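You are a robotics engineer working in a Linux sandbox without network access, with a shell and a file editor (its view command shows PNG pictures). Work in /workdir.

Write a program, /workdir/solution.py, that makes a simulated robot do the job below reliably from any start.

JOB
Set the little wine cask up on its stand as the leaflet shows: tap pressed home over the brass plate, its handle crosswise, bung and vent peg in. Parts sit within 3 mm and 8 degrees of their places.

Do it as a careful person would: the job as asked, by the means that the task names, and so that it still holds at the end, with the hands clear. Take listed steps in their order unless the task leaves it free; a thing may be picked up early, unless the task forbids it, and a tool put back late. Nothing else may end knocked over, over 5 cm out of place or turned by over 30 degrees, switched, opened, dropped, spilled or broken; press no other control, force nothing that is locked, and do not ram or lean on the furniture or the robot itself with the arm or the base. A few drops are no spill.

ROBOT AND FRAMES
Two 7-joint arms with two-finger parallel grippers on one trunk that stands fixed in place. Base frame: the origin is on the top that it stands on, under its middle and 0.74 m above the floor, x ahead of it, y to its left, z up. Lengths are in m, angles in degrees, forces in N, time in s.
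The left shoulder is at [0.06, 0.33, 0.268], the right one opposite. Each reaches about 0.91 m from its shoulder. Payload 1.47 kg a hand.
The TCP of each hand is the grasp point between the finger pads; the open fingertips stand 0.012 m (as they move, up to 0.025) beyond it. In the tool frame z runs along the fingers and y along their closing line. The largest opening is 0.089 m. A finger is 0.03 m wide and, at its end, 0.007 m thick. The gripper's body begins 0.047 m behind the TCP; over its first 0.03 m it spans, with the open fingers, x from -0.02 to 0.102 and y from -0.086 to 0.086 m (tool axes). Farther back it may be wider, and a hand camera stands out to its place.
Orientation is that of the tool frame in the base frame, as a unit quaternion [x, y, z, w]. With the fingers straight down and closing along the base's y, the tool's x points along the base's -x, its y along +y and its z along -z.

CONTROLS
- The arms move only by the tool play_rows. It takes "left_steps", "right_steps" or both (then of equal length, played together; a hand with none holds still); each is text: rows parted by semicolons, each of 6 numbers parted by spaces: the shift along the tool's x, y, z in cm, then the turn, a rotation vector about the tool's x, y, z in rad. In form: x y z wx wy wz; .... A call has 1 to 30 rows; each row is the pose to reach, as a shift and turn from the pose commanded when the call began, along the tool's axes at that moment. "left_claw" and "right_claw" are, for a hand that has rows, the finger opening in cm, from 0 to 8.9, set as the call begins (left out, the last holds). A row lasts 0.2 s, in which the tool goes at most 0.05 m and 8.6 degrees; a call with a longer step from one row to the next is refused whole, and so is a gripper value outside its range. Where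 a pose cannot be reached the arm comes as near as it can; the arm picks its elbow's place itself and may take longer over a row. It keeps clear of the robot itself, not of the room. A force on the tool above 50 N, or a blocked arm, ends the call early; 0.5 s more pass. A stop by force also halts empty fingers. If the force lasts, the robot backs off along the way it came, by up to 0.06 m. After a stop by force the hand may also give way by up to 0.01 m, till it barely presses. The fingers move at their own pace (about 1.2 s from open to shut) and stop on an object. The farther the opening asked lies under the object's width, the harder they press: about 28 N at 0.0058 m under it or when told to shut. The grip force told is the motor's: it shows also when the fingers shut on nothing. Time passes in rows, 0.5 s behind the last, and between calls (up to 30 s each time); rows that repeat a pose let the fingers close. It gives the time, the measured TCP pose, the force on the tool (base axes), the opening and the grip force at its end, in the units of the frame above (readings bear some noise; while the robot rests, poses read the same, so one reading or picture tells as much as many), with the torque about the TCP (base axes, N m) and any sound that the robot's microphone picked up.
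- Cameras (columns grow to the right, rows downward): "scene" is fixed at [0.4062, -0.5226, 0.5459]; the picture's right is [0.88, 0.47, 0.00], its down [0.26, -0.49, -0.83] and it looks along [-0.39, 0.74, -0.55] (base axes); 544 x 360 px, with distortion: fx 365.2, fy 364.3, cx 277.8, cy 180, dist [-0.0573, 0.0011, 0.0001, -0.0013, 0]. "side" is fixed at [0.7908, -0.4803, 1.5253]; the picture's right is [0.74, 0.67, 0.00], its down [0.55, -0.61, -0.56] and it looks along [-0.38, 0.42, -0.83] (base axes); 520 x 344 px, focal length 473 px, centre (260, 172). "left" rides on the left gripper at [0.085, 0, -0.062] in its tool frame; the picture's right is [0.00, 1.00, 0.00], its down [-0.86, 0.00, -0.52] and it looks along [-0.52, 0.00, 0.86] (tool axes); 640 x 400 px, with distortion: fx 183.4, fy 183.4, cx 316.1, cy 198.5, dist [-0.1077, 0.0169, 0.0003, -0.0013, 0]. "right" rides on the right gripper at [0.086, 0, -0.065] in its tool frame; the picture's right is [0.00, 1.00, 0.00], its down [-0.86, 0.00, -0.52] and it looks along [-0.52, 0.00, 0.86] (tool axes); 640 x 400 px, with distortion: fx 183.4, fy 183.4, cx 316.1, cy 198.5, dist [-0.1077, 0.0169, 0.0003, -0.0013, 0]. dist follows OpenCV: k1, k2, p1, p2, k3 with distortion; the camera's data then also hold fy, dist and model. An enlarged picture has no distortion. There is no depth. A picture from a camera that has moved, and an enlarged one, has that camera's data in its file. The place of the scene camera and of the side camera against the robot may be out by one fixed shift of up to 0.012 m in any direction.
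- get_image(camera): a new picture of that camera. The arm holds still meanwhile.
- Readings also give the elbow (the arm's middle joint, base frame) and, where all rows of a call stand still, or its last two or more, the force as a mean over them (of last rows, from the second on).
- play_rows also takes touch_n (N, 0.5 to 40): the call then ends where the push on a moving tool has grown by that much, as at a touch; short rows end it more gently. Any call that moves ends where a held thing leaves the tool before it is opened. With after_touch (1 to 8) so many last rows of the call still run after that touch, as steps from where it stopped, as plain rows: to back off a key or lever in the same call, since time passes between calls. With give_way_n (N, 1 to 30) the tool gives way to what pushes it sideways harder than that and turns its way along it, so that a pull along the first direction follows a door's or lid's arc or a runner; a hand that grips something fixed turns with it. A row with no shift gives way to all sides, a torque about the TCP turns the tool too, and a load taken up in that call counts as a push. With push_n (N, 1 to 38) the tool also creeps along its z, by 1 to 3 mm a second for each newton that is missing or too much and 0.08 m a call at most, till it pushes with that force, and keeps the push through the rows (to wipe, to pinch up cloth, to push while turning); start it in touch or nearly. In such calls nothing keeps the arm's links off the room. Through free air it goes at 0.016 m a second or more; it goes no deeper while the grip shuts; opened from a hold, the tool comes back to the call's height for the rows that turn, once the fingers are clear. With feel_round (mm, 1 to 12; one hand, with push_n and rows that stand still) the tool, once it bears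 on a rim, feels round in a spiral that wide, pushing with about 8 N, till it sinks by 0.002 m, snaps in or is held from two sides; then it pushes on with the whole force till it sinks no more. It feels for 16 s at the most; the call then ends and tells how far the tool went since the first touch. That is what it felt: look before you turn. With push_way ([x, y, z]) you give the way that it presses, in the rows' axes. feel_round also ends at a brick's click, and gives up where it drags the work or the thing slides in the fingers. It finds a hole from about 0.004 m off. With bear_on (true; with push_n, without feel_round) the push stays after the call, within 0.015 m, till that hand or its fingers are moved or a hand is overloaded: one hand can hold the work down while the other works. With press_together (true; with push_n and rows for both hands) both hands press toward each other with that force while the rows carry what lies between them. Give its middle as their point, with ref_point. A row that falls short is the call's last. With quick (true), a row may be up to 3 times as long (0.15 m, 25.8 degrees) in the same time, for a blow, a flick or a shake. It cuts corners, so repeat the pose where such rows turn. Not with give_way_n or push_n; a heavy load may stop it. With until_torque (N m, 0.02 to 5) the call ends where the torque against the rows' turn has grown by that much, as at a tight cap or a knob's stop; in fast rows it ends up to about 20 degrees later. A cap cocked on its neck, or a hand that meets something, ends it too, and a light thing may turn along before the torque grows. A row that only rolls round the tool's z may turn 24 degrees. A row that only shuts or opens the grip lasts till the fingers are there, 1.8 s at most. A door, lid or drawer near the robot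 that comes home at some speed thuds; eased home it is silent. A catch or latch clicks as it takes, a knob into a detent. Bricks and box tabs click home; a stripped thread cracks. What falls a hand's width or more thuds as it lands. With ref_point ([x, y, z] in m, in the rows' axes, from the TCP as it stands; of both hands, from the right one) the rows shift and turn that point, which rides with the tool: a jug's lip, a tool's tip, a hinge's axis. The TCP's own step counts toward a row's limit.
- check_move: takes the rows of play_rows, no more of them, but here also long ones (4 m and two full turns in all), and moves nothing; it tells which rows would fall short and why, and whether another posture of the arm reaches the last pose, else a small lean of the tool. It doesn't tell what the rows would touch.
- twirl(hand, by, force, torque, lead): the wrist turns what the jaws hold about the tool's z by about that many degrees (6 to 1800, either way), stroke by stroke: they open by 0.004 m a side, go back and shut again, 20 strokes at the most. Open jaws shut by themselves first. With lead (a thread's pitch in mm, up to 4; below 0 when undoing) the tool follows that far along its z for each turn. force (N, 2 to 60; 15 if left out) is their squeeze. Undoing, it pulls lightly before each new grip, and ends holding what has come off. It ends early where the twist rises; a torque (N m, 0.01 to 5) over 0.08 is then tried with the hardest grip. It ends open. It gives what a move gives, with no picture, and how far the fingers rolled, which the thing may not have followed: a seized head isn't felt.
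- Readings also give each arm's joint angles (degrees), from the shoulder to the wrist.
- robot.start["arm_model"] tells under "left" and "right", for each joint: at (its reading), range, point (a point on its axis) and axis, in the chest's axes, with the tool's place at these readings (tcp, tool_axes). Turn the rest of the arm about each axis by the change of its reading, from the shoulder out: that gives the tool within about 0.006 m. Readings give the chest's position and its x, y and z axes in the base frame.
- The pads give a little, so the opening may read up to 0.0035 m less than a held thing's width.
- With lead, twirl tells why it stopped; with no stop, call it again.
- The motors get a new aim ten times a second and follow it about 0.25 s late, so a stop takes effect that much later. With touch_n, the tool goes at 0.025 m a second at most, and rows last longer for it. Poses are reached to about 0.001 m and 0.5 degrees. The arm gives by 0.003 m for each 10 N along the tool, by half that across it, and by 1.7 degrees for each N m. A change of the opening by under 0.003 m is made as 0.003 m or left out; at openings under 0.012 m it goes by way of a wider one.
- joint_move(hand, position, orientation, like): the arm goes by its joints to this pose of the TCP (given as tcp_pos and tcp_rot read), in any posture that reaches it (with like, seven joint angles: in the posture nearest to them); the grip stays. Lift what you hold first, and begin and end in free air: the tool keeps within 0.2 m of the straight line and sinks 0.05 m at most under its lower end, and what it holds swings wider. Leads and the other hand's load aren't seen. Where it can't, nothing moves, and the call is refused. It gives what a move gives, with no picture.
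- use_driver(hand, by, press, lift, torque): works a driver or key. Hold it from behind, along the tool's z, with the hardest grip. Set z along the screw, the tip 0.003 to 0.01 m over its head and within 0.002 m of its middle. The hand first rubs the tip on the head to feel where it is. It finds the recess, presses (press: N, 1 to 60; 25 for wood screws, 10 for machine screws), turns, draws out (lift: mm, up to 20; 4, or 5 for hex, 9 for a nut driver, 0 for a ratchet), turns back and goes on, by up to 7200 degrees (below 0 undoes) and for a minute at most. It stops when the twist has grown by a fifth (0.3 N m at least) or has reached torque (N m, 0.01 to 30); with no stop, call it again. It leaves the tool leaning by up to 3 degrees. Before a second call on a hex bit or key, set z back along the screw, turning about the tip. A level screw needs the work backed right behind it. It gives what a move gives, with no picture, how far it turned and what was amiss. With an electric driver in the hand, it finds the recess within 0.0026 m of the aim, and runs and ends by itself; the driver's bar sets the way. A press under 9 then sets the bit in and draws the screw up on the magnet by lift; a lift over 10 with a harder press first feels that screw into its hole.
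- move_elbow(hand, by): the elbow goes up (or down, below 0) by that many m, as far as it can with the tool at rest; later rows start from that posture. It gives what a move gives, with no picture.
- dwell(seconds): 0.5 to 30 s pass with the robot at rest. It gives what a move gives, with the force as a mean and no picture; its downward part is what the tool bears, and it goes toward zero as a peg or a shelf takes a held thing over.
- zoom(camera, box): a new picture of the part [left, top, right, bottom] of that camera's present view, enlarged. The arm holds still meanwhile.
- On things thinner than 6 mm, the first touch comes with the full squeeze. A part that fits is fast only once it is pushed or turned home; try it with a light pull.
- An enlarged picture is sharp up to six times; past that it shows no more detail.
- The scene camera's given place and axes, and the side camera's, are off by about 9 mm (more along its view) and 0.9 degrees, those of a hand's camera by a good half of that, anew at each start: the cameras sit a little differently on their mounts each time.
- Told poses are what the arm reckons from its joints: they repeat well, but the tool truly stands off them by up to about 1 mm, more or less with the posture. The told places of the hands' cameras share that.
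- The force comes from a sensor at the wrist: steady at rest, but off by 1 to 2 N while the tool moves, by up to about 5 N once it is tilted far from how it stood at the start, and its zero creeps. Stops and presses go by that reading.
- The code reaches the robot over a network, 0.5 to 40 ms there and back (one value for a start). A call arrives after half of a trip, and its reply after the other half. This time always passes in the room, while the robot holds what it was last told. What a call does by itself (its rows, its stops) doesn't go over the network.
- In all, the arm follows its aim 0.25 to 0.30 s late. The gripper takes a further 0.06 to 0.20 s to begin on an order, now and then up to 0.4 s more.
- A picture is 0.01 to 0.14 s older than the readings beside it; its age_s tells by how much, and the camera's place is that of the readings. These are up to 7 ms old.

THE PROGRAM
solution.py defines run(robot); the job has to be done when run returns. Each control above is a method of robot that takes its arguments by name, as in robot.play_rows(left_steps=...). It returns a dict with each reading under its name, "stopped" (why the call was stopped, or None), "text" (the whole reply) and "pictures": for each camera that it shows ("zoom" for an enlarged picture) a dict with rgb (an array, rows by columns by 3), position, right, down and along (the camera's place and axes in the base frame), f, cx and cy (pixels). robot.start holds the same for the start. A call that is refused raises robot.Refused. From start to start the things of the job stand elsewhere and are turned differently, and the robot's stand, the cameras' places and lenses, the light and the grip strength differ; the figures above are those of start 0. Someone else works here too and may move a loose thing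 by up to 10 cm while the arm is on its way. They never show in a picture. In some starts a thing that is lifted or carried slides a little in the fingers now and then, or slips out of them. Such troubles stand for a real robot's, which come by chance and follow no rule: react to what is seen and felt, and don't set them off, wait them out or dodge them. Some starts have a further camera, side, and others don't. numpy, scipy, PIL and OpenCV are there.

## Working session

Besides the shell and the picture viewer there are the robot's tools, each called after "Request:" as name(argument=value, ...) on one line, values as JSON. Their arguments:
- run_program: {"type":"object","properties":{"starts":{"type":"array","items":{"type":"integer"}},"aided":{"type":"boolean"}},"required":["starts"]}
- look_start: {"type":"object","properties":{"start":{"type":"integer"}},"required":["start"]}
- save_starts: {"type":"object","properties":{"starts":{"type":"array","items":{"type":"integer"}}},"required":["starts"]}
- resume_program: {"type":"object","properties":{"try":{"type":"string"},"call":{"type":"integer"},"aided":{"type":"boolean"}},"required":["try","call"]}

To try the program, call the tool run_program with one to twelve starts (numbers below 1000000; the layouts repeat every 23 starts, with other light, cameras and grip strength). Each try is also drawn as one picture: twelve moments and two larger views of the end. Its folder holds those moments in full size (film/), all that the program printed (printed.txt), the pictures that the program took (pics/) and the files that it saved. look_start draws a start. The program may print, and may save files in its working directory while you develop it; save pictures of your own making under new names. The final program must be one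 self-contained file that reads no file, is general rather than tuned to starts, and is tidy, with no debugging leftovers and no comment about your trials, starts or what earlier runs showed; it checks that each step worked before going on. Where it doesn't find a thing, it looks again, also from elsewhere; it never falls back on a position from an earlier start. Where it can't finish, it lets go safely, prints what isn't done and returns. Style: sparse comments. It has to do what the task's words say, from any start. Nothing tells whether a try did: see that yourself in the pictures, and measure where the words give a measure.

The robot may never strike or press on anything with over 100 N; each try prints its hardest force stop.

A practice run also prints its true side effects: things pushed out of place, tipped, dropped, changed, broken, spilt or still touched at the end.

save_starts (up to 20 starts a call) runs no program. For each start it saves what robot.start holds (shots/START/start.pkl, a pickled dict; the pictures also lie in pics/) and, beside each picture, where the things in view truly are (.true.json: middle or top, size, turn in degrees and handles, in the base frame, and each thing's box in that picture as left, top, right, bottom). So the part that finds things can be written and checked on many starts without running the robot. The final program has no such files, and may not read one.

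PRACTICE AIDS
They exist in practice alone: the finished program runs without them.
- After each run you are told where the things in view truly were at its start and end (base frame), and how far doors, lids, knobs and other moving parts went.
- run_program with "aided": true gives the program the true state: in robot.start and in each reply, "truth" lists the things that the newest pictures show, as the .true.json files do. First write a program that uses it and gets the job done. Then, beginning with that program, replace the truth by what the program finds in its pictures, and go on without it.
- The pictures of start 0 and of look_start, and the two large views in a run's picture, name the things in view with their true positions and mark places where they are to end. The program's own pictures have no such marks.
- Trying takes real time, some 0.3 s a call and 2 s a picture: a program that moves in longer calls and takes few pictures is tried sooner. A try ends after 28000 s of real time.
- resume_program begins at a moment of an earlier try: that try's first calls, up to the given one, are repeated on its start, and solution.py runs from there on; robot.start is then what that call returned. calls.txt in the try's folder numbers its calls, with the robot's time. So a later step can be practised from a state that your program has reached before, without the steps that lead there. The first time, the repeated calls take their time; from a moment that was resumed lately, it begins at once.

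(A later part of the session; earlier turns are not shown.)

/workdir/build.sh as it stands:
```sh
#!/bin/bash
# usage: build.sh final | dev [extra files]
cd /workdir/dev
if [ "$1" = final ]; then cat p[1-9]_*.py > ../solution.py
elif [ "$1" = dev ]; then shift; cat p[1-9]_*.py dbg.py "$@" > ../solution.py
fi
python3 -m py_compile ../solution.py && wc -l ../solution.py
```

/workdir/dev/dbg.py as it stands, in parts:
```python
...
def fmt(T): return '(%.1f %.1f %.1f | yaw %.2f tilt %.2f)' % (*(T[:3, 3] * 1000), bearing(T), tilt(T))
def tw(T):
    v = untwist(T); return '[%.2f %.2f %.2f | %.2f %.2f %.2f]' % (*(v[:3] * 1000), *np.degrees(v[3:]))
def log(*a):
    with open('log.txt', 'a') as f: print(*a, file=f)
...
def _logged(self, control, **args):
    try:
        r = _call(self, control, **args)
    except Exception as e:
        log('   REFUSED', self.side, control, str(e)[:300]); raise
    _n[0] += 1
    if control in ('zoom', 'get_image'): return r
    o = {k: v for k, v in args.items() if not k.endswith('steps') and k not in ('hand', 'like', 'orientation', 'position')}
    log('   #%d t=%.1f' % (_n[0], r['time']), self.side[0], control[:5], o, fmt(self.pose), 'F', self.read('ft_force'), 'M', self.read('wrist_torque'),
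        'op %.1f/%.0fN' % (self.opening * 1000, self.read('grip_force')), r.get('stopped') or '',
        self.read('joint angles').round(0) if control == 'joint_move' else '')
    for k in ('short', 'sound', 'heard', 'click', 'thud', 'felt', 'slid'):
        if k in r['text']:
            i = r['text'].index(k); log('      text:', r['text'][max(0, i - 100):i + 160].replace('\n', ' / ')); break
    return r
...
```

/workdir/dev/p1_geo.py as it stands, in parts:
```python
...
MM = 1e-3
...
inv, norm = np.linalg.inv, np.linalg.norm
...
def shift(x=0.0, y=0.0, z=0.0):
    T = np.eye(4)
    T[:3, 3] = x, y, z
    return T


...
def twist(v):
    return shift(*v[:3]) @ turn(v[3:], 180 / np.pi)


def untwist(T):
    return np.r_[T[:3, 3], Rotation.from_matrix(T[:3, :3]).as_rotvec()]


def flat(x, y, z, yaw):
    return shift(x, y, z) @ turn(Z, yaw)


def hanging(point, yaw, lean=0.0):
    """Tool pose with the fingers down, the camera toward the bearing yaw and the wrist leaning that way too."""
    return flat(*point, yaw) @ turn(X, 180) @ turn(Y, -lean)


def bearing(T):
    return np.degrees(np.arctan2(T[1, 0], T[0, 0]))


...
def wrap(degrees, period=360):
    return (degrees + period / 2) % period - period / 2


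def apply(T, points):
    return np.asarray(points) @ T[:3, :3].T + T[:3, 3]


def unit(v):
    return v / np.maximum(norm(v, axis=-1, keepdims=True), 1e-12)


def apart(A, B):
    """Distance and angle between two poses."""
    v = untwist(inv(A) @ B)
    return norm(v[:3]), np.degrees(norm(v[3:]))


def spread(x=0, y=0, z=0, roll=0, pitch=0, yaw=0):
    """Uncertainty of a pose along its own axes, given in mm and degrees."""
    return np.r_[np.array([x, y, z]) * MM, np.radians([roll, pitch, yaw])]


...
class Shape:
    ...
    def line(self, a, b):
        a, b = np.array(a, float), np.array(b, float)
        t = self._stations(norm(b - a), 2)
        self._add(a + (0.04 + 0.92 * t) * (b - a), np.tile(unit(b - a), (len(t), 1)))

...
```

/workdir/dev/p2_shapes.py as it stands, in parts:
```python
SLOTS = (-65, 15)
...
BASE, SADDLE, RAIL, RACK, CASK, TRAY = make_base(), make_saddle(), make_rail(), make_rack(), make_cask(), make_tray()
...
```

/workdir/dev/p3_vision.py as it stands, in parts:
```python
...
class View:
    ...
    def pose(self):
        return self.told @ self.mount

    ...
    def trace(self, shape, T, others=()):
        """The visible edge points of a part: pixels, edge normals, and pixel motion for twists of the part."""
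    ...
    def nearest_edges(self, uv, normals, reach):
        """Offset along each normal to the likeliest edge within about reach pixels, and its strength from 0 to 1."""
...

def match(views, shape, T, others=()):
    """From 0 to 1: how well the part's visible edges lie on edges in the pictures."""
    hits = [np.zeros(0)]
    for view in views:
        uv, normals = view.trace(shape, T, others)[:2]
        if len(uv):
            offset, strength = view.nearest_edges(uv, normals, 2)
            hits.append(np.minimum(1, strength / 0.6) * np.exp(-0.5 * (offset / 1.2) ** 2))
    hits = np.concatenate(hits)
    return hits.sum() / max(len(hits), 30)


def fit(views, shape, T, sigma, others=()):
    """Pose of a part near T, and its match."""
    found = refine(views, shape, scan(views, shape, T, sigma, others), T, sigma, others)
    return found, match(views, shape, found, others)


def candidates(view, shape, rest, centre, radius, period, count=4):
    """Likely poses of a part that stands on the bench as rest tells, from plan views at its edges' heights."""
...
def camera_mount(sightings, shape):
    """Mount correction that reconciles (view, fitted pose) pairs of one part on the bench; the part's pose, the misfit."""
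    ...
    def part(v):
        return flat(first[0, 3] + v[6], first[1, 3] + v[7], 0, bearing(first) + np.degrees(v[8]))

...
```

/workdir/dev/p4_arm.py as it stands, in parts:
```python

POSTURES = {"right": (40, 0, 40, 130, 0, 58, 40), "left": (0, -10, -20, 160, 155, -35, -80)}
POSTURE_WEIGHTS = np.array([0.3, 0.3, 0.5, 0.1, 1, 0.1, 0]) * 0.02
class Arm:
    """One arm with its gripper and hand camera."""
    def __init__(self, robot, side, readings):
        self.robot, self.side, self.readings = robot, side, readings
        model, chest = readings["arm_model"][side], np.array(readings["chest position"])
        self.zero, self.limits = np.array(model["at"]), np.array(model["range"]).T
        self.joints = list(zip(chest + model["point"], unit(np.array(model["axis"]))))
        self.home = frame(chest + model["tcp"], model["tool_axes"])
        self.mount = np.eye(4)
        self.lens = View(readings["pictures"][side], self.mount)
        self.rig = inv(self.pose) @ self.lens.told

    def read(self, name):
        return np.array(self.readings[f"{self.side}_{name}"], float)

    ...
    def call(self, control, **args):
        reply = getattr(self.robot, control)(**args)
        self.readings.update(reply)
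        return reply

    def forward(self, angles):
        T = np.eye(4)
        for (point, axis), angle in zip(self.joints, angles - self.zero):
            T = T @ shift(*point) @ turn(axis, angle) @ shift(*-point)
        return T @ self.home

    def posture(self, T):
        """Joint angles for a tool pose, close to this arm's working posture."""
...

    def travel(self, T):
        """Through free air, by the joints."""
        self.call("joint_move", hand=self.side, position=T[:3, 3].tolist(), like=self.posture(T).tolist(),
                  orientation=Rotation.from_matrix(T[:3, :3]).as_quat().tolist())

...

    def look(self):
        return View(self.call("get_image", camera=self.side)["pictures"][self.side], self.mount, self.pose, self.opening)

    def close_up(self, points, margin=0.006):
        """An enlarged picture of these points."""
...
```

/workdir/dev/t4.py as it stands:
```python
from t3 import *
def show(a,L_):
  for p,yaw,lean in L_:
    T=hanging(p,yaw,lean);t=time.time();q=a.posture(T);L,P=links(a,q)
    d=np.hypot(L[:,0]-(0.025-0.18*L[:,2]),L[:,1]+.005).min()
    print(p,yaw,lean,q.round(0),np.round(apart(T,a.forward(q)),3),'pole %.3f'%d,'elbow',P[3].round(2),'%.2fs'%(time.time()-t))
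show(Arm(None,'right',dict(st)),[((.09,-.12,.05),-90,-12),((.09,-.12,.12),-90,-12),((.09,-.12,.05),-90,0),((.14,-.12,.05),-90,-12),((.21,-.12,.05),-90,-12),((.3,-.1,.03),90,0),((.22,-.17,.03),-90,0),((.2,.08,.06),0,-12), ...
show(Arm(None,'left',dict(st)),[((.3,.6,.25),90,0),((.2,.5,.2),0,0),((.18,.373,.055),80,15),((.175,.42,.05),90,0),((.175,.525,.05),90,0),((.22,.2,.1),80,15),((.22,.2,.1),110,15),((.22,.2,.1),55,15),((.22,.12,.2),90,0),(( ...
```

```bash
cd /workdir && head -42 runs/010_start4/printed.txt; ls runs/010_start4; head -30 runs/010_start4/log.txt | cut -c1-250
```

```text
mount [-0.04 4.78 -3.73 | 0.22 0.23 0.12] (173.5 125.3 0.0 | yaw 83.46 tilt 0.00) 0.0001903298257519521
(173.6 125.4 -0.0 | yaw 83.50 tilt 0.13)
(173.4 125.2 -0.5 | yaw 83.47 tilt 0.03)
(173.7 125.4 0.2 | yaw 83.51 tilt 0.06)
(173.4 125.2 0.2 | yaw 83.41 tilt 0.14)
rack [('(125.8 -119.5 0.1 | yaw 90.05 tilt 0.02)', np.float64(0.78)), ('(125.8 -106.6 0.1 | yaw 89.98 tilt 0.02)', np.float64(0.66)), ('(140.0 -119.3 0.0 | yaw 89.98 tilt 0.01)', np.float64(0.53)), ('(125.8 -133.3 -0.0 | yaw 90.12 tilt 0.01)', np.float64(0.63))]
rail [('(221.2 -121.9 0.0 | yaw 82.38 tilt 0.01)', np.float64(0.97)), ('(219.5 -134.6 0.0 | yaw 82.50 tilt 0.01)', np.float64(0.9)), ('(222.8 -109.8 0.0 | yaw 82.42 tilt 0.01)', np.float64(0.92)), ('(217.5 -149.6 0.0 | yaw 82.47 tilt 0.01)', np.float64(0.84))]
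travel err [0.23 -0.29 0.25 | 0.23 -0.18 0.02]
[0, 0, 0] 1 1 {} err [0.32 -0.29 0.27 | 0.23 -0.18 0.02] [-0.1 -0.2  0.1] None
[0, 0, 0] 1 1 {} err [0.32 -0.29 0.27 | 0.23 -0.18 0.02] [-0.1 -0.2 -0.3] None
[0.3, 0, 0] 1 1 {} err [0.02 -0.29 0.27 | 0.23 -0.18 0.02] [-0.2 -0.4  0.1] None
[0.3, 0, 0] 1 1 {} err [-0.28 -0.29 0.27 | 0.23 -0.18 0.02] [-0.2 -0.3  0.1] None
[0.3, 0, 0] 1 1 {} err [-0.58 -0.29 0.27 | 0.23 -0.18 0.02] [-0.1 -0.2 -0.2] None
[0.3, 0, 0] 1 1 {} err [-0.13 0.61 0.64 | 0.23 -0.18 0.02] [-0.1 -0.1  0.1] None
[0.3, 0, 0] 1 1 {} err [0.54 -0.19 -0.08 | 0.23 -0.18 0.02] [-0.1  0.1  0. ] None
[0, -0.5, 0] 1 1 {} err [0.44 0.31 -0.10 | 0.23 -0.18 0.02] [ 0.   0.2 -0.1] None
[0, -0.5, 0] 1 1 {} err [-0.52 -0.09 -0.41 | 0.23 -0.07 0.02] [ 0.2 -0.1  0.1] None
[0, -0.5, 0] 1 1 {} err [0.54 -0.19 -0.08 | 0.23 -0.07 0.02] [0.3 0.  0.4] None
[0, -0.5, 0] 1 1 {} err [0.44 0.31 -0.10 | 0.23 -0.07 0.02] [ 0.5 -0.3  0.3] None
[0, 0.2, 0] 1 4 {} err [0.44 0.11 -0.10 | 0.23 -0.07 0.02] [ 0.3 -0.2  0.2] None
[0, 0.2, 0] 1 4 {} err [0.44 -0.09 -0.10 | 0.23 -0.07 0.02] [ 0.2 -0.2  0.3] None
[0, 0.2, 0] 1 4 {} err [0.44 -0.29 -0.10 | 0.23 -0.07 0.02] [ 0.2 -0.3  0.2] None
[0, 0, 0, 0, 0, 0.3] 1 1 {} err [0.53 -0.10 -0.08 | 0.19 -0.07 0.07] [ 0.1 -0.1  0.6] None
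[0, 0, 0, 0, 0, 0.3] 1 1 {} err [0.43 -0.30 -0.10 | 0.07 -0.07 -0.13] [ 0.1 -0.1  0.3] None
[0, 0, 0, 0, 0, 0.3] 1 1 {} err [0.41 -0.30 -0.00 | 0.01 -0.07 0.14] [-0.2 -0.1  0.1] None
[0, 0, 2] 1 1 {} err [-0.07 -0.59 0.25 | 0.01 -0.07 0.14] [ 0.  -0.3  0.3] None
[0, 0, 2] 1 1 {} err [0.19 0.10 0.45 | 0.01 -0.07 0.14] [-0.1  0.1  0.1] None
[0, 0, 2] 1 1 {} err [-0.53 -0.19 0.34 | 0.01 -0.07 0.14] [-0.1 -0.3  0.2] None
[0, 0, 10] 2 1 {} err [-0.66 0.02 0.13 | 0.01 -0.07 0.14] [ 0.3 -0.1  0. ] None
[0, 0, -10] 2 1 {} err [-0.07 0.01 0.13 | 0.01 -0.07 0.14] [-0.2  0.2  0.6] None
[0, 0, 10] 2 1 {} err [0.05 0.51 0.68 | 0.01 -0.07 0.14] [ 0.  -0.1  0. ] None
[0, 0, -10] 2 1 {} err [-0.09 0.01 0.23 | 0.01 -0.07 0.14] [ 0.  -0.3  0. ] None
[0, 0, 10] 10 3 {} err [-0.61 0.12 -0.58 | 0.01 -0.07 0.14] [ 0.1 -0.2  0.3] None
[0, 0, -10] 10 3 {} err [-0.05 0.31 0.54 | 0.01 -0.07 0.14] [ 0.2 -0.1  0.1] None
[0, 0, 10] 10 3 {} err [-0.23 0.01 0.01 | 0.01 -0.07 0.14] [ 0.2 -0.2  0.4] None
[0, 0, -10] 10 3 {} err [0.33 0.20 -0.30 | 0.01 -0.07 0.14] [ 0.1 -0.2 -0.3] None
move [-0.64 0.01 0.48 | -0.10 0.17 -0.13]
move [-0.14 0.01 -0.44 | 0.23 -0.07 0.02]
move [0.41 -0.69 -0.12 | 0.23 -0.07 0.02]
(173.9 114.8 46.7 | yaw 0.15 tilt 167.82) [-0.4 -0.3  0.7] orque: [0.03, -0.02, 0.01]
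right_opening: 0.0
right_grip_force: 22.3
calls.txt
film
film.png
fit001_0.jpg
fit002_0.jpg
fit003_0.jpg
fit004_0.jpg
fit005_0.jpg
fit006_0.jpg
fit007_0.jpg
fit008_0.jpg
fit009_0.jpg
fit010_0.jpg
fit011_0.jpg
fit012_0.jpg
fit013_0.jpg
fit014_0.jpg
fit015_0.jpg
fit016_0.jpg
fit017_0.jpg
fit018_0.jpg
fit019_0.jpg
fit020_0.jpg
fits.pkl
log.txt
pics
printed.txt
solution.py
   #1 t=6.1 l joint {} (299.5 600.0 250.2 | yaw 89.84 tilt 179.89) F [-0.1  0.  -0.1] M [ 0.   -0.02  0.  ] op 88.8/0N  [ -95.   12.   54.  104.  170.  -69. -128.]
   #2 t=10.8 r joint {} (159.9 -0.1 219.8 | yaw -0.00 tilt 179.74) F [ 0.5 -0.1 -0.1] M [0.03 0.07 0.  ] op 88.8/0N  [ 48. -26.  22. 142.  11.  63.  64.]
  fit001 base views [3] (174.6 126.9 -4.7 | yaw 83.39 tilt 0.04) m 0.91 moved [1.84 0.58 -4.75 | -0.03 -0.03 0.06]
  fit002 base views [3] (169.1 77.0 -4.4 | yaw -96.41 tilt 0.07) m 0.75 moved [-1.82 -1.17 -4.40 | 0.07 -0.02 0.97]
  fit003 base views [3] (112.7 -125.9 -0.6 | yaw -179.19 tilt 0.07) m 0.60 moved [-0.21 0.92 -0.65 | -0.01 -0.07 -1.01]
  fit004 base views [3] (178.1 156.4 -4.3 | yaw -96.53 tilt 0.14) m 0.64 moved [-3.64 -2.42 -4.32 | 0.14 -0.02 0.84]
   #4 t=14.3 r joint {} (147.0 174.9 120.4 | yaw -59.75 tilt 179.74) F [0.  0.1 0.2] M [-0.01  0.   -0.01] op 88.8/0N  [ 56.  17.  25. 116. -10.  49. 147.]
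  fit005 base views [5] (175.1 124.6 -5.6 | yaw 83.46 tilt 0.46) m 0.83 moved [-2.27 -0.72 -0.82 | -0.29 -0.30 0.07]
   #6 t=17.2 r joint {} (122.4 107.8 190.0 | yaw 19.81 tilt 179.66) F [-0.2  0.2  0.1] M [-0.03 -0.02  0.  ] op 88.8/0N  [ 48.  -3.  33. 127.   2.  56.  60.]
  fit006 base views [7] (174.1 126.7 -6.1 | yaw 83.45 tilt 0.13) m 0.85 moved [-0.28 0.50 -1.36 | 0.07 -0.09 0.06]
   #8 t=20.1 r joint {} (184.5 72.8 120.3 | yaw 100.14 tilt 179.84) F [-0.6  0.3 -0.3] M [-0.04 -0.1   0.01] op 88.8/0N  [ 45.   0.  28. 136.  -0.  44. -27.]
  fit007 base views [9] (172.6 126.7 -5.3 | yaw 83.46 tilt 0.15) m 0.81 moved [-0.45 1.95 -0.55 | 0.03 0.19 0.07]
   #10 t=22.8 r joint {} (229.4 126.6 160.2 | yaw -179.77 tilt 179.89) F [0.3 0.1 0.1] M [-0.01  0.03  0.01] op 88.8/0N  [  40.    9.   30.  119.   -6.   53. -106.]
  fit008 base views [11] (172.1 124.2 -5.3 | yaw 83.39 tilt 0.38) m 0.87 moved [-2.95 2.21 -0.53 | -0.12 0.39 -0.00]
  fit009 base views [5] (173.6 125.4 -0.0 | yaw 83.50 tilt 0.13) m 0.82 moved [0.10 -0.08 -0.03 | -0.11 -0.07 0.04]
  fit010 base views [7] (173.4 125.2 -0.5 | yaw 83.47 tilt 0.03) m 0.85 moved [-0.12 0.15 -0.50 | -0.01 -0.02 0.01]
  fit011 base views [9] (173.7 125.4 0.2 | yaw 83.51 tilt 0.06) m 0.81 moved [0.13 -0.14 0.22 | -0.03 -0.05 0.05]
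  fit012 base views [11] (173.4 125.2 0.2 | yaw 83.41 tilt 0.14) m 0.87 moved [-0.09 0.13 0.23 | -0.01 0.14 -0.05]
  fit013 rack views [3] (125.8 -119.5 0.1 | yaw 90.05 tilt 0.02) m 0.78 moved [-1.95 1.73 0.08 | -0.02 0.01 -2.06]
  fit014 rack views [3] (125.8 -106.6 0.1 | yaw 89.98 tilt 0.02) m 0.66 moved [-1.50 1.76 0.07 | -0.02 0.01 -2.12]
  fit015 rack views [3] (140.0 -119.3 0.0 | yaw 89.98 tilt 0.01) m 0.53 moved [-1.79 -0.12 0.02 | -0.01 0.00 2.26]
  fit016 rack views [3] (125.8 -133.3 -0.0 | yaw 90.12 tilt 0.01) m 0.63 moved [1.65 1.80 -0.01 | -0.00 0.00 2.40]
  fit017 rail views [3] (221.2 -121.9 0.0 | yaw 82.38 tilt 0.01) m 0.97 moved [0.74 -1.12 0.00 | -0.01 0.00 -0.95]
  fit018 rail views [3] (219.5 -134.6 0.0 | yaw 82.50 tilt 0.01) m 0.90 moved [0.38 0.53 0.02 | -0.01 0.00 -0.83]
  fit019 rail views [3] (222.8 -109.8 0.0 | yaw 82.42 tilt 0.01) m 0.92 moved [0.26 -0.27 0.03 | -0.01 0.00 -0.91]
  fit020 rail views [3] (217.5 -149.6 0.0 | yaw 82.47 tilt 0.01) m 0.84 moved [0.44 0.03 0.02 | -0.01 0.00 -0.86]
   #12 t=29.0 r joint {} (173.8 115.5 89.8 | yaw -0.02 tilt 168.18) F [-0.1 -0.4 -0.1] M [ 0.05 -0.02  0.01] op 88.8/0N  [ 63.  10.  17. 131. -23.  39.  97.]
   #13 t=31.2 r play_ {'right_claw': 0.0} (173.8 115.6 89.8 | yaw -0.02 tilt 168.18) F [-0.1 -0.3  0. ] M [ 0.05 -0.01  0.02] op 0.0/22N  
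   #14 t=32.2 r play_ {} (173.9 115.6 89.8 | yaw -0.02 tilt 168.18) F [-0.1 -0.2  0.1] M [ 0.02 -0.02  0.  ] op 0.0/23N  
   #15 t=33.1 r play_ {} (173.9 115.6 89.8 | yaw -0.02 tilt 168.18) F [-0.1 -0.2 -0.3] M [ 0.02 -0.03  0.01] op 0.0/23N  
```

```bash
cd /workdir
python3 - <<'E'
s=open('/workdir/dev/p4_arm.py').read()
s=s.replace('"left": (0, -10, -20, 160, 155, -35, -80)','"left": (45, -25, -60, 155, 160, -38, -80)')
s=s.replace('''        self.rig = inv(self.pose) @ self.lens.told
''','''        self.rig = inv(self.pose) @ self.lens.told
        self.aim = self.pose
''')
a=s.index("    def travel("); b=s.index("    def look(")
s=s[:a]+'''    def reaches(self, T):
        q = self.posture(T)
        return max(apart(T, self.forward(q))) < 0.01 and min(np.minimum(q - self.limits[0], self.limits[1] - q)) > 2

    def travel(self, T, splits=2):
        """Through free air by the joints, in legs that stay near the straight line."""
        goal, half = self.posture(T), (self.pose[:3, 3] + T[:3, 3]) / 2
        midway = self.forward((self.read("joint angles") + goal) / 2)
        off = midway[:3, 3] - half
        if splits and (norm(off) > 0.04 or off[2] < -0.01) and abs(goal[4] - self.read("joint angles")[4]) < 90:
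            self.travel(shift(*-off) @ midway, splits - 1)
            return self.travel(T, splits - 1)
        self.call("joint_move", hand=self.side, position=T[:3, 3].tolist(), like=goal.tolist(),
                  orientation=Rotation.from_matrix(T[:3, :3]).as_quat().tolist())
        self.aim = T

    def play(self, poses, opening=None, **options):
        """Runs through tool poses, one a row; tells whether the call was stopped."""
        rows = [untwist(inv(self.aim) @ T) * (100, 100, 100, 1, 1, 1) for T in poses]
        options[f"{self.side}_steps"] = ";".join(" ".join(f"{v:.5f}" for v in row) for row in rows)
        if opening is not None:
            options[f"{self.side}_claw"] = 100 * opening
        stopped = bool(self.call("play_rows", **options)["stopped"])
        distance, angle = apart(poses[-1], self.pose)
        astray = (distance > 1.3 * MM or angle > 0.8) and norm(self.read("ft_force")) < 3
        self.aim = self.pose if stopped or astray or "push_n" in options else poses[-1]
        return stopped

    def move(self, T, step=0.02, **options):
        """In a straight line, about step a row."""
        v = untwist(inv(self.aim) @ T)
        n = int(np.clip(np.ceil(max(norm(v[:3]) / step, np.degrees(norm(v[3:])) / 6)), 1, 30))
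        return self.play([self.aim @ twist(v * k / n) for k in range(1, n + 1)], **options)

    def grip(self, opening):
        self.play([self.aim] * 2, opening)

'''+s[b:]
open('/workdir/dev/p4_arm.py','w').write(s)

s=open('/workdir/dev/p3_vision.py').read()
a=s.index("def match("); b=s.index("def fit(")
s=s[:a]+'''def match(views, shape, T, others=()):
    """From 0 to 1: how well the part's visible edges lie on edges in the pictures, also those that run crosswise."""
    hits, weights = [np.zeros(0)], [np.zeros((0, 2))]
    for view in views:
        uv, normals, rate = view.trace(shape, T, others)
        if len(uv):
            offset, strength = view.nearest_edges(uv, normals, 2)
            hits.append(np.minimum(1, strength / 0.6) * np.exp(-0.5 * (offset / 1.2) ** 2))
            weights.append(unit(np.einsum("ni,nij->nj", normals, rate[:, :, :3]))[:, :2] ** 2)
    hits, weights = np.concatenate(hits), np.concatenate(weights)
    overall = hits.sum() / max(len(hits), 30)
    return (overall + min((hits @ weights + 2 * overall) / (weights.sum(0) + 2))) / 2


'''+s[b:]
open('/workdir/dev/p3_vision.py','w').write(s)
E
cat > dev/p5_job.py <<'E'


ON_BENCH = spread(2, 2, 0.4, 0.2, 0.2, 2)
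IN_HAND = spread(1.5, 1.5, 1.5, 1.5, 1.5, 1.5)
PARK = {"left": hanging((0.3, 0.6, 0.25), 90), "right": hanging((0.33, -0.15, 0.25), 0)}


def raised(T, height):
    return shift(0, 0, height) @ T


class Part:
    def __init__(self, shape, period=360):
        self.shape, self.period, self.pose = shape, period, None


class Job:
    def __init__(self, robot):
        readings = dict(robot.start)
        self.left, self.right = Arm(robot, "left", readings), Arm(robot, "right", readings)
        self.base, self.rack, self.rail = Part(BASE), Part(RACK, 180), Part(RAIL, 180)
        self.saddles = [Part(SADDLE, 180), Part(SADDLE, 180)]
        self.cask, self.tray = Part(CASK, 180), Part(TRAY, 180)
        self.parts = [self.base, self.rack, self.rail, *self.saddles, self.cask, self.tray]

    def others(self, part):
        return [(p.shape, p.pose) for p in self.parts if p is not part and p.pose is not None]

    def measure(self, arm, part, sigma, least=0.6):
        """Refits a part in a close-up; False where it doesn't show as expected."""
        view = arm.close_up(apply(part.pose, part.shape.corners), 0.004 + 2 * max(sigma[:3]))
        T, quality = fit([view], part.shape, part.pose, sigma, self.others(part))
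        if quality >= least:
            part.pose = T
        return quality >= least

    def find(self, view, part, centre, radius, rest=np.eye(4), sigma=ON_BENCH):
        found = [fit([view], part.shape, T, sigma, self.others(part))
                 for T in candidates(view, part.shape, rest, centre, radius, part.period)]
        part.pose = max(found, key=lambda f: f[1])[0]

    def calibrate(self, arm, yaws):
        sightings = []
        for yaw, z in zip(yaws, (0.12, 0.19, 0.12, 0.16)):
            arm.travel(hanging((*self.base.pose[:2, 3], z), yaw) @ shift(-0.055, 0, 0))
            view = arm.close_up(apply(self.base.pose, BASE.points), 0.015)
            sightings.append((view, fit([view], BASE, self.base.pose, spread(8, 8, 8, 0.5, 0.5, 1))[0]))
        arm.mount[:], self.base.pose, misfit = camera_mount(sightings, BASE)
        print(arm.side, tw(arm.mount), fmt(self.base.pose), misfit)

    def survey(self):
        self.left.travel(PARK["left"])
        self.right.travel(hanging((0.16, 0, 0.22), 0))
        wide = self.right.look()
        self.find(wide, self.base, (0.18, 0.05), 0.25, sigma=spread(3, 3, 8, 0.5, 0.5, 2))
        self.calibrate(self.right, (-60, 20, 100, 180))
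        self.find(wide, self.rack, (0.18, -0.05), 0.25)
        self.rack.pose = flat(*self.rack.pose[:2, 3], 0, wrap(bearing(self.rack.pose) + 90, 180) - 90)
        for saddle, side in zip(self.saddles, (1, -1)):
            saddle.pose = self.rack.pose @ shift(0, side * 0.035, 0)
        self.find(wide, self.rail, (0.18, -0.05), 0.25)

    def pick(self, arm, part, grasp, width, spare, hover, lift):
        arm.travel(raised(part.pose @ grasp, hover))
        arm.grip(width + spare)
        self.measure(arm, part, ON_BENCH)
        arm.move(raised(part.pose @ grasp, hover / 2))
        arm.move(part.pose @ grasp, 0.005, touch_n=5)
        arm.grip(0)
        hold = inv(arm.pose) @ part.pose
        arm.move(raised(arm.aim, 0.025), 0.003)
        arm.move(raised(arm.aim, lift - 0.025))
        return hold

    def held(self, arm, part, hold, sigma=IN_HAND):
        part.pose = arm.pose @ hold
        self.measure(arm, part, sigma)
        print('held', tw(inv(hold) @ inv(arm.pose) @ part.pose))
        return inv(arm.pose) @ part.pose

    def lower(self, arm, goal, depth, force):
        arm.move(raised(goal, depth + 0.003))
        arm.move(raised(goal, -0.003), 0.0015, touch_n=3)
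        print('lowered', tw(inv(goal) @ arm.pose), arm.read('ft_force'))
        if arm.pose[2, 3] - goal[2, 3] > 0.004:
            arm.play([arm.aim] * 5, push_n=force, feel_round=2, push_way=(inv(arm.aim)[:3, :3] @ -Z).tolist())
            print('felt', tw(inv(goal) @ arm.pose), arm.read('ft_force'), arm.readings['text'][-300:])
        arm.play([arm.aim] * 6, push_n=force, push_way=(inv(arm.aim)[:3, :3] @ -Z).tolist())
        print('pushed', tw(inv(goal) @ arm.pose), arm.read('ft_force'))

    def set_saddle(self, saddle, slot):
        arm = self.right
        hold = self.pick(arm, saddle, hanging((0, 0, 0.042), 0, -12), 0.012, 0.02, 0.07, 0.095)
        seat = flat(slot * MM, 0, 0.005, -90)
        arm.travel(raised(self.base.pose @ seat @ inv(hold), 0.09))
        hold = self.held(arm, saddle, hold)
        self.measure(arm, self.base, ON_BENCH)
        self.lower(arm, self.base.pose @ seat @ inv(hold), 0.015, 12)
        self.held(arm, saddle, hold)
        arm.grip(0.035)
        arm.move(raised(arm.aim, 0.09))
        self.measure(arm, saddle, IN_HAND)
        self.measure(arm, self.base, ON_BENCH)
        print('seated', tw(inv(self.base.pose @ seat) @ saddle.pose))

    def set_rail(self):
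        arm, rail = self.right, self.rail
        rail.pose = flat(*rail.pose[:2, 3], 0, wrap(bearing(rail.pose) - 90, 180) + 90)
        hold = self.pick(arm, rail, hanging((0, 0, 0.029), 0, 8), 0.012, 0.014, 0.1, 0.1)
        seat = shift(-0.025, 0, 0.027)
        arm.travel(raised(self.base.pose @ seat @ inv(hold), 0.07))
        hold = self.held(arm, rail, hold)
        self.measure(arm, self.base, ON_BENCH)
        self.lower(arm, self.base.pose @ seat @ inv(hold), 0.03, 12)
        self.held(arm, rail, hold)
        arm.grip(0.03)
        arm.move(raised(arm.aim, 0.09))
        self.measure(arm, rail, IN_HAND)
        self.measure(arm, self.base, ON_BENCH)
        print('seated', tw(inv(self.base.pose @ seat) @ rail.pose))

    def set_cask(self):
        arm, cask = self.right, self.cask
        arm.travel(hanging((0.13, 0.13, 0.24), 0))
        arm.grip(0.08)
        self.find(arm.look(), cask, (0.06, 0.13), 0.15, shift(0, 0, 0.058))
        cask.pose = flat(*cask.pose[:3, 3], wrap(bearing(cask.pose) - 90, 180) + 90)
        self.measure(arm, cask, spread(2, 2, 1, 3, 1, 2))
        hold = self.pick(arm, cask, hanging((0, 0, 0.077), -90), 0.054, 0.024, 0.06, 0.09)
        seat = shift(-0.025, 0, 0.1045)
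        arm.travel(raised(self.base.pose @ seat @ inv(hold), 0.04))
        hold = self.held(arm, cask, hold)
        self.measure(arm, self.base, ON_BENCH)
        self.lower(arm, self.base.pose @ seat @ inv(hold), 0.004, 12)
        self.held(arm, cask, hold)
        arm.grip(0.075)
        arm.move(raised(arm.aim, 0.06))
        self.measure(arm, cask, IN_HAND)
        self.measure(arm, self.base, ON_BENCH)
        print('seated', tw(inv(self.base.pose @ seat) @ cask.pose))


def run(robot):
    job = Job(robot)
    job.survey()
    job.right.travel(PARK["right"])
    job.calibrate(job.left, (150, 90, 20, -45))
    job.left.travel(PARK["left"])
    for saddle, slot in zip(job.saddles, SLOTS[::-1]):
        job.set_saddle(saddle, slot)
    job.set_rail()
    job.set_cask()
    job.right.travel(PARK["right"])
    for d, z, yaw, lean in ((0.13, 0.17, 0, 0), (0.11, 0.13, 0, 25), (0.11, 0.11, -30, 25), (0.11, 0.11, -60, 25)):
        try:
            job.left.travel(job.base.pose @ hanging((d, 0, z), yaw, lean))
        except robot.Refused:
            continue
        job.left.look()
        job.left.close_up(apply(job.cask.pose, [(0.07, a, b) for a in (-.045, .045) for b in (-.045, .045)]))
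        job.left.close_up(apply(job.cask.pose, [(0.065, a, b - .025) for a in (-.015, .015) for b in (-.015, .015)]))
    pickle.dump((job.left.mount, job.right.mount, [p.pose for p in job.parts]), open('state.pkl', 'wb'))
E
cd dev && python3 t4.py | tail -12 | cut -c1-130; cd .. && ./build.sh dev
```

```text
(0.3, 0.6, 0.25) 90 0 [  67.  -27.  -94.  106.  151.  -74. -109.] [0. 0.] pole 0.345 elbow [0.05 0.48 0.53] 0.03s
(0.2, 0.5, 0.2) 0 0 [ 17. -32. -48. 141. 154. -64. 166.] [0. 0.] pole 0.345 elbow [-0.05  0.4   0.54] 0.03s
(0.18, 0.373, 0.055) 80 15 [  47.  -25.  -76.  161.  160.  -36. -108.] [0. 0.] pole 0.345 elbow [0.02 0.45 0.54] 0.02s
(0.175, 0.42, 0.05) 90 0 [ 20. -19. -45. 166. 153. -30. -90.] [0. 0.] pole 0.345 elbow [0.02 0.39 0.56] 0.02s
(0.175, 0.525, 0.05) 90 0 [  45.  -14.  -95.  150.  153.  -32. -117.] [0. 0.] pole 0.345 elbow [0.04 0.42 0.55] 0.03s
(0.22, 0.2, 0.1) 80 15 [ 90. -29. -56. 155. 163. -36. -51.] [0. 0.] pole 0.296 elbow [0.1  0.44 0.54] 0.02s
(0.22, 0.2, 0.1) 110 15 [ 77. -29. -37. 161. 160. -31. -13.] [0. 0.] pole 0.296 elbow [0.07 0.44 0.54] 0.02s
(0.22, 0.2, 0.1) 55 15 [104. -28. -70. 150. 163. -41. -76.] [0. 0.] pole 0.296 elbow [0.14 0.44 0.54] 0.02s
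(0.22, 0.12, 0.2) 90 0 [108. -13. -47. 131. 168. -58. -23.] [0. 0.] pole 0.263 elbow [0.11 0.35 0.56] 0.04s
(0.22, 0.12, 0.2) -40 0 [ 108.  -13.  -47.  131.  168.  -58. -153.] [0. 0.] pole 0.263 elbow [0.11 0.35 0.56] 0.04s
(0.22, 0.12, 0.2) 150 0 [108. -13. -47. 131. 168. -58.  37.] [0. 0.] pole 0.263 elbow [0.11 0.35 0.56] 0.04s
(0.22, 0.12, 0.2) 0 0 [ 108.  -13.  -47.  131.  168.  -59. -113.] [0. 0.] pole 0.263 elbow [0.11 0.35 0.56] 0.13s
863 ../solution.py
```

Request:
run_program(starts=[6])

```text
start 6: the program ran to its end; ended at 164 s after 124 calls; force stops 0; side effects: none; picture: runs/011_start6/film.png
truly, at the start (base frame, m): cask stand base middle [0.22, 0.105, 0.01], turned 94.0 degrees; cask saddle middle [0.21, -0.12, 0.034], turned 90.0 degrees; cask saddle middle [0.14, -0.12, 0.034], turned 90.0 degrees; notched rail middle [0.297, -0.148, 0.01], turned 115.0 degrees; little wine cask middle [0.06, 0.15, 0.07], turned -180.0 degrees; tap handle middle [0.225, 0.42, 0.02], turned -180.0 degrees; wooden bung middle [0.225, 0.475, 0.018], turned 90.0 degrees; vent peg middle [0.225, 0.525, 0.019], turned 90.0 degrees; brass tap middle [0.225, 0.345, 0.022], turned -180.0 degrees
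truly, at the end (base frame, m): cask stand base middle [0.22, 0.105, 0.01], turned 94.0 degrees; cask saddle middle [0.219, 0.121, 0.039], turned -176.0 degrees; cask saddle middle [0.224, 0.041, 0.039], turned -176.0 degrees; notched rail middle [0.222, 0.081, 0.037], turned 94.0 degrees; little wine cask middle [0.222, 0.08, 0.116], turned -176.0 degrees; tap handle middle [0.225, 0.42, 0.02], turned -180.0 degrees; wooden bung middle [0.225, 0.475, 0.018], turned 90.0 degrees; vent peg middle [0.225, 0.525, 0.019], turned 90.0 degrees; brass tap middle [0.225, 0.345, 0.022], turned -180.0 degrees; leaflet middle [-0.171, 0.084, 0.133], turned 86.0 degrees
right [-6.79 1.86 -1.07 | 0.16 0.26 0.19] (219.8 105.4 0.0 | yaw 93.73 tilt 0.00) 0.00019074765964483196
left [0.32 1.22 4.58 | -0.13 -0.11 -0.06] (220.5 104.8 0.0 | yaw 93.90 tilt 0.00) 0.00016111467663450308
held [0.17 0.18 -3.47 | -0.27 -0.81 0.38]
lowered [-0.07 -0.02 -0.21 | 0.13 -0.06 0.20] [-0.4 -0.5  0.9]
pushed [0.01 -0.42 0.01 | 0.03 -0.07 0.08] [-1.9 -5.7 12.1]
held [-0.15 -0.13 -0.70 | -0.22 -0.20 -0.22]
seated [0.18 0.57 -0.05 | -0.00 -0.06 -0.31]
held [-0.25 -0.16 -0.07 | 0.20 -0.04 -0.02]
lowered [0.29 -0.03 0.09 | -0.05 -0.07 0.03] [-0.6 -0.8  1. ]
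pushed [0.27 -0.04 0.18 | -0.04 -0.07 -0.08] [-2.2 -5.4 10.5]
held [0.05 0.08 -0.20 | -0.30 -0.15 -0.08]
seated [0.45 0.09 0.43 | -0.04 -0.11 -0.10]
held [-0.33 0.33 -3.19 | -0.67 0.74 0.19]
lowered [-2.96 -0.23 -19.42 | 0.05 -0.12 -0.15] [-0.7  0.1  0.3]
felt [-0.98 -0.94 -2.83 | -0.24 -0.62 0.11] [-0.2  0.4  0.7] ]
the right tool went since the first touch: [-0.0009, -0.001, -0.0165]
chest position: [0.0, -0.0001, 0.2682]
chest axes: [[1.0, 0.0, 0.0], [0.0, 1.0, 0.0], [0.0, 0.0, 1.0]]
stopped in row 5 (right hand): it sank and bears again, or is held from two sides; the commanded pose is now the measured one
pushed [0.94 -0.61 -1.87 | -0.35 -0.06 -0.05] [-0.8 -2.2 10.9]
held [0.04 -0.19 -0.50 | 0.18 1.39 0.33]
seated [0.59 -0.19 -0.16 | -0.30 0.23 0.13]
held [0.17 -0.07 0.11 | 0.07 0.04 -0.06]
lowered [0.40 -0.34 0.18 | -0.17 0.06 -0.09] [-0.2  0.  -2.6]
pushed [0.52 -0.63 0.18 | -0.16 -0.06 -0.09] [-0.9 -2.9  6.9]
held [-0.37 -0.05 -0.14 | -0.01 -0.05 0.06]
seated [-0.22 -0.62 -0.34 | 0.09 0.13 0.09]
```

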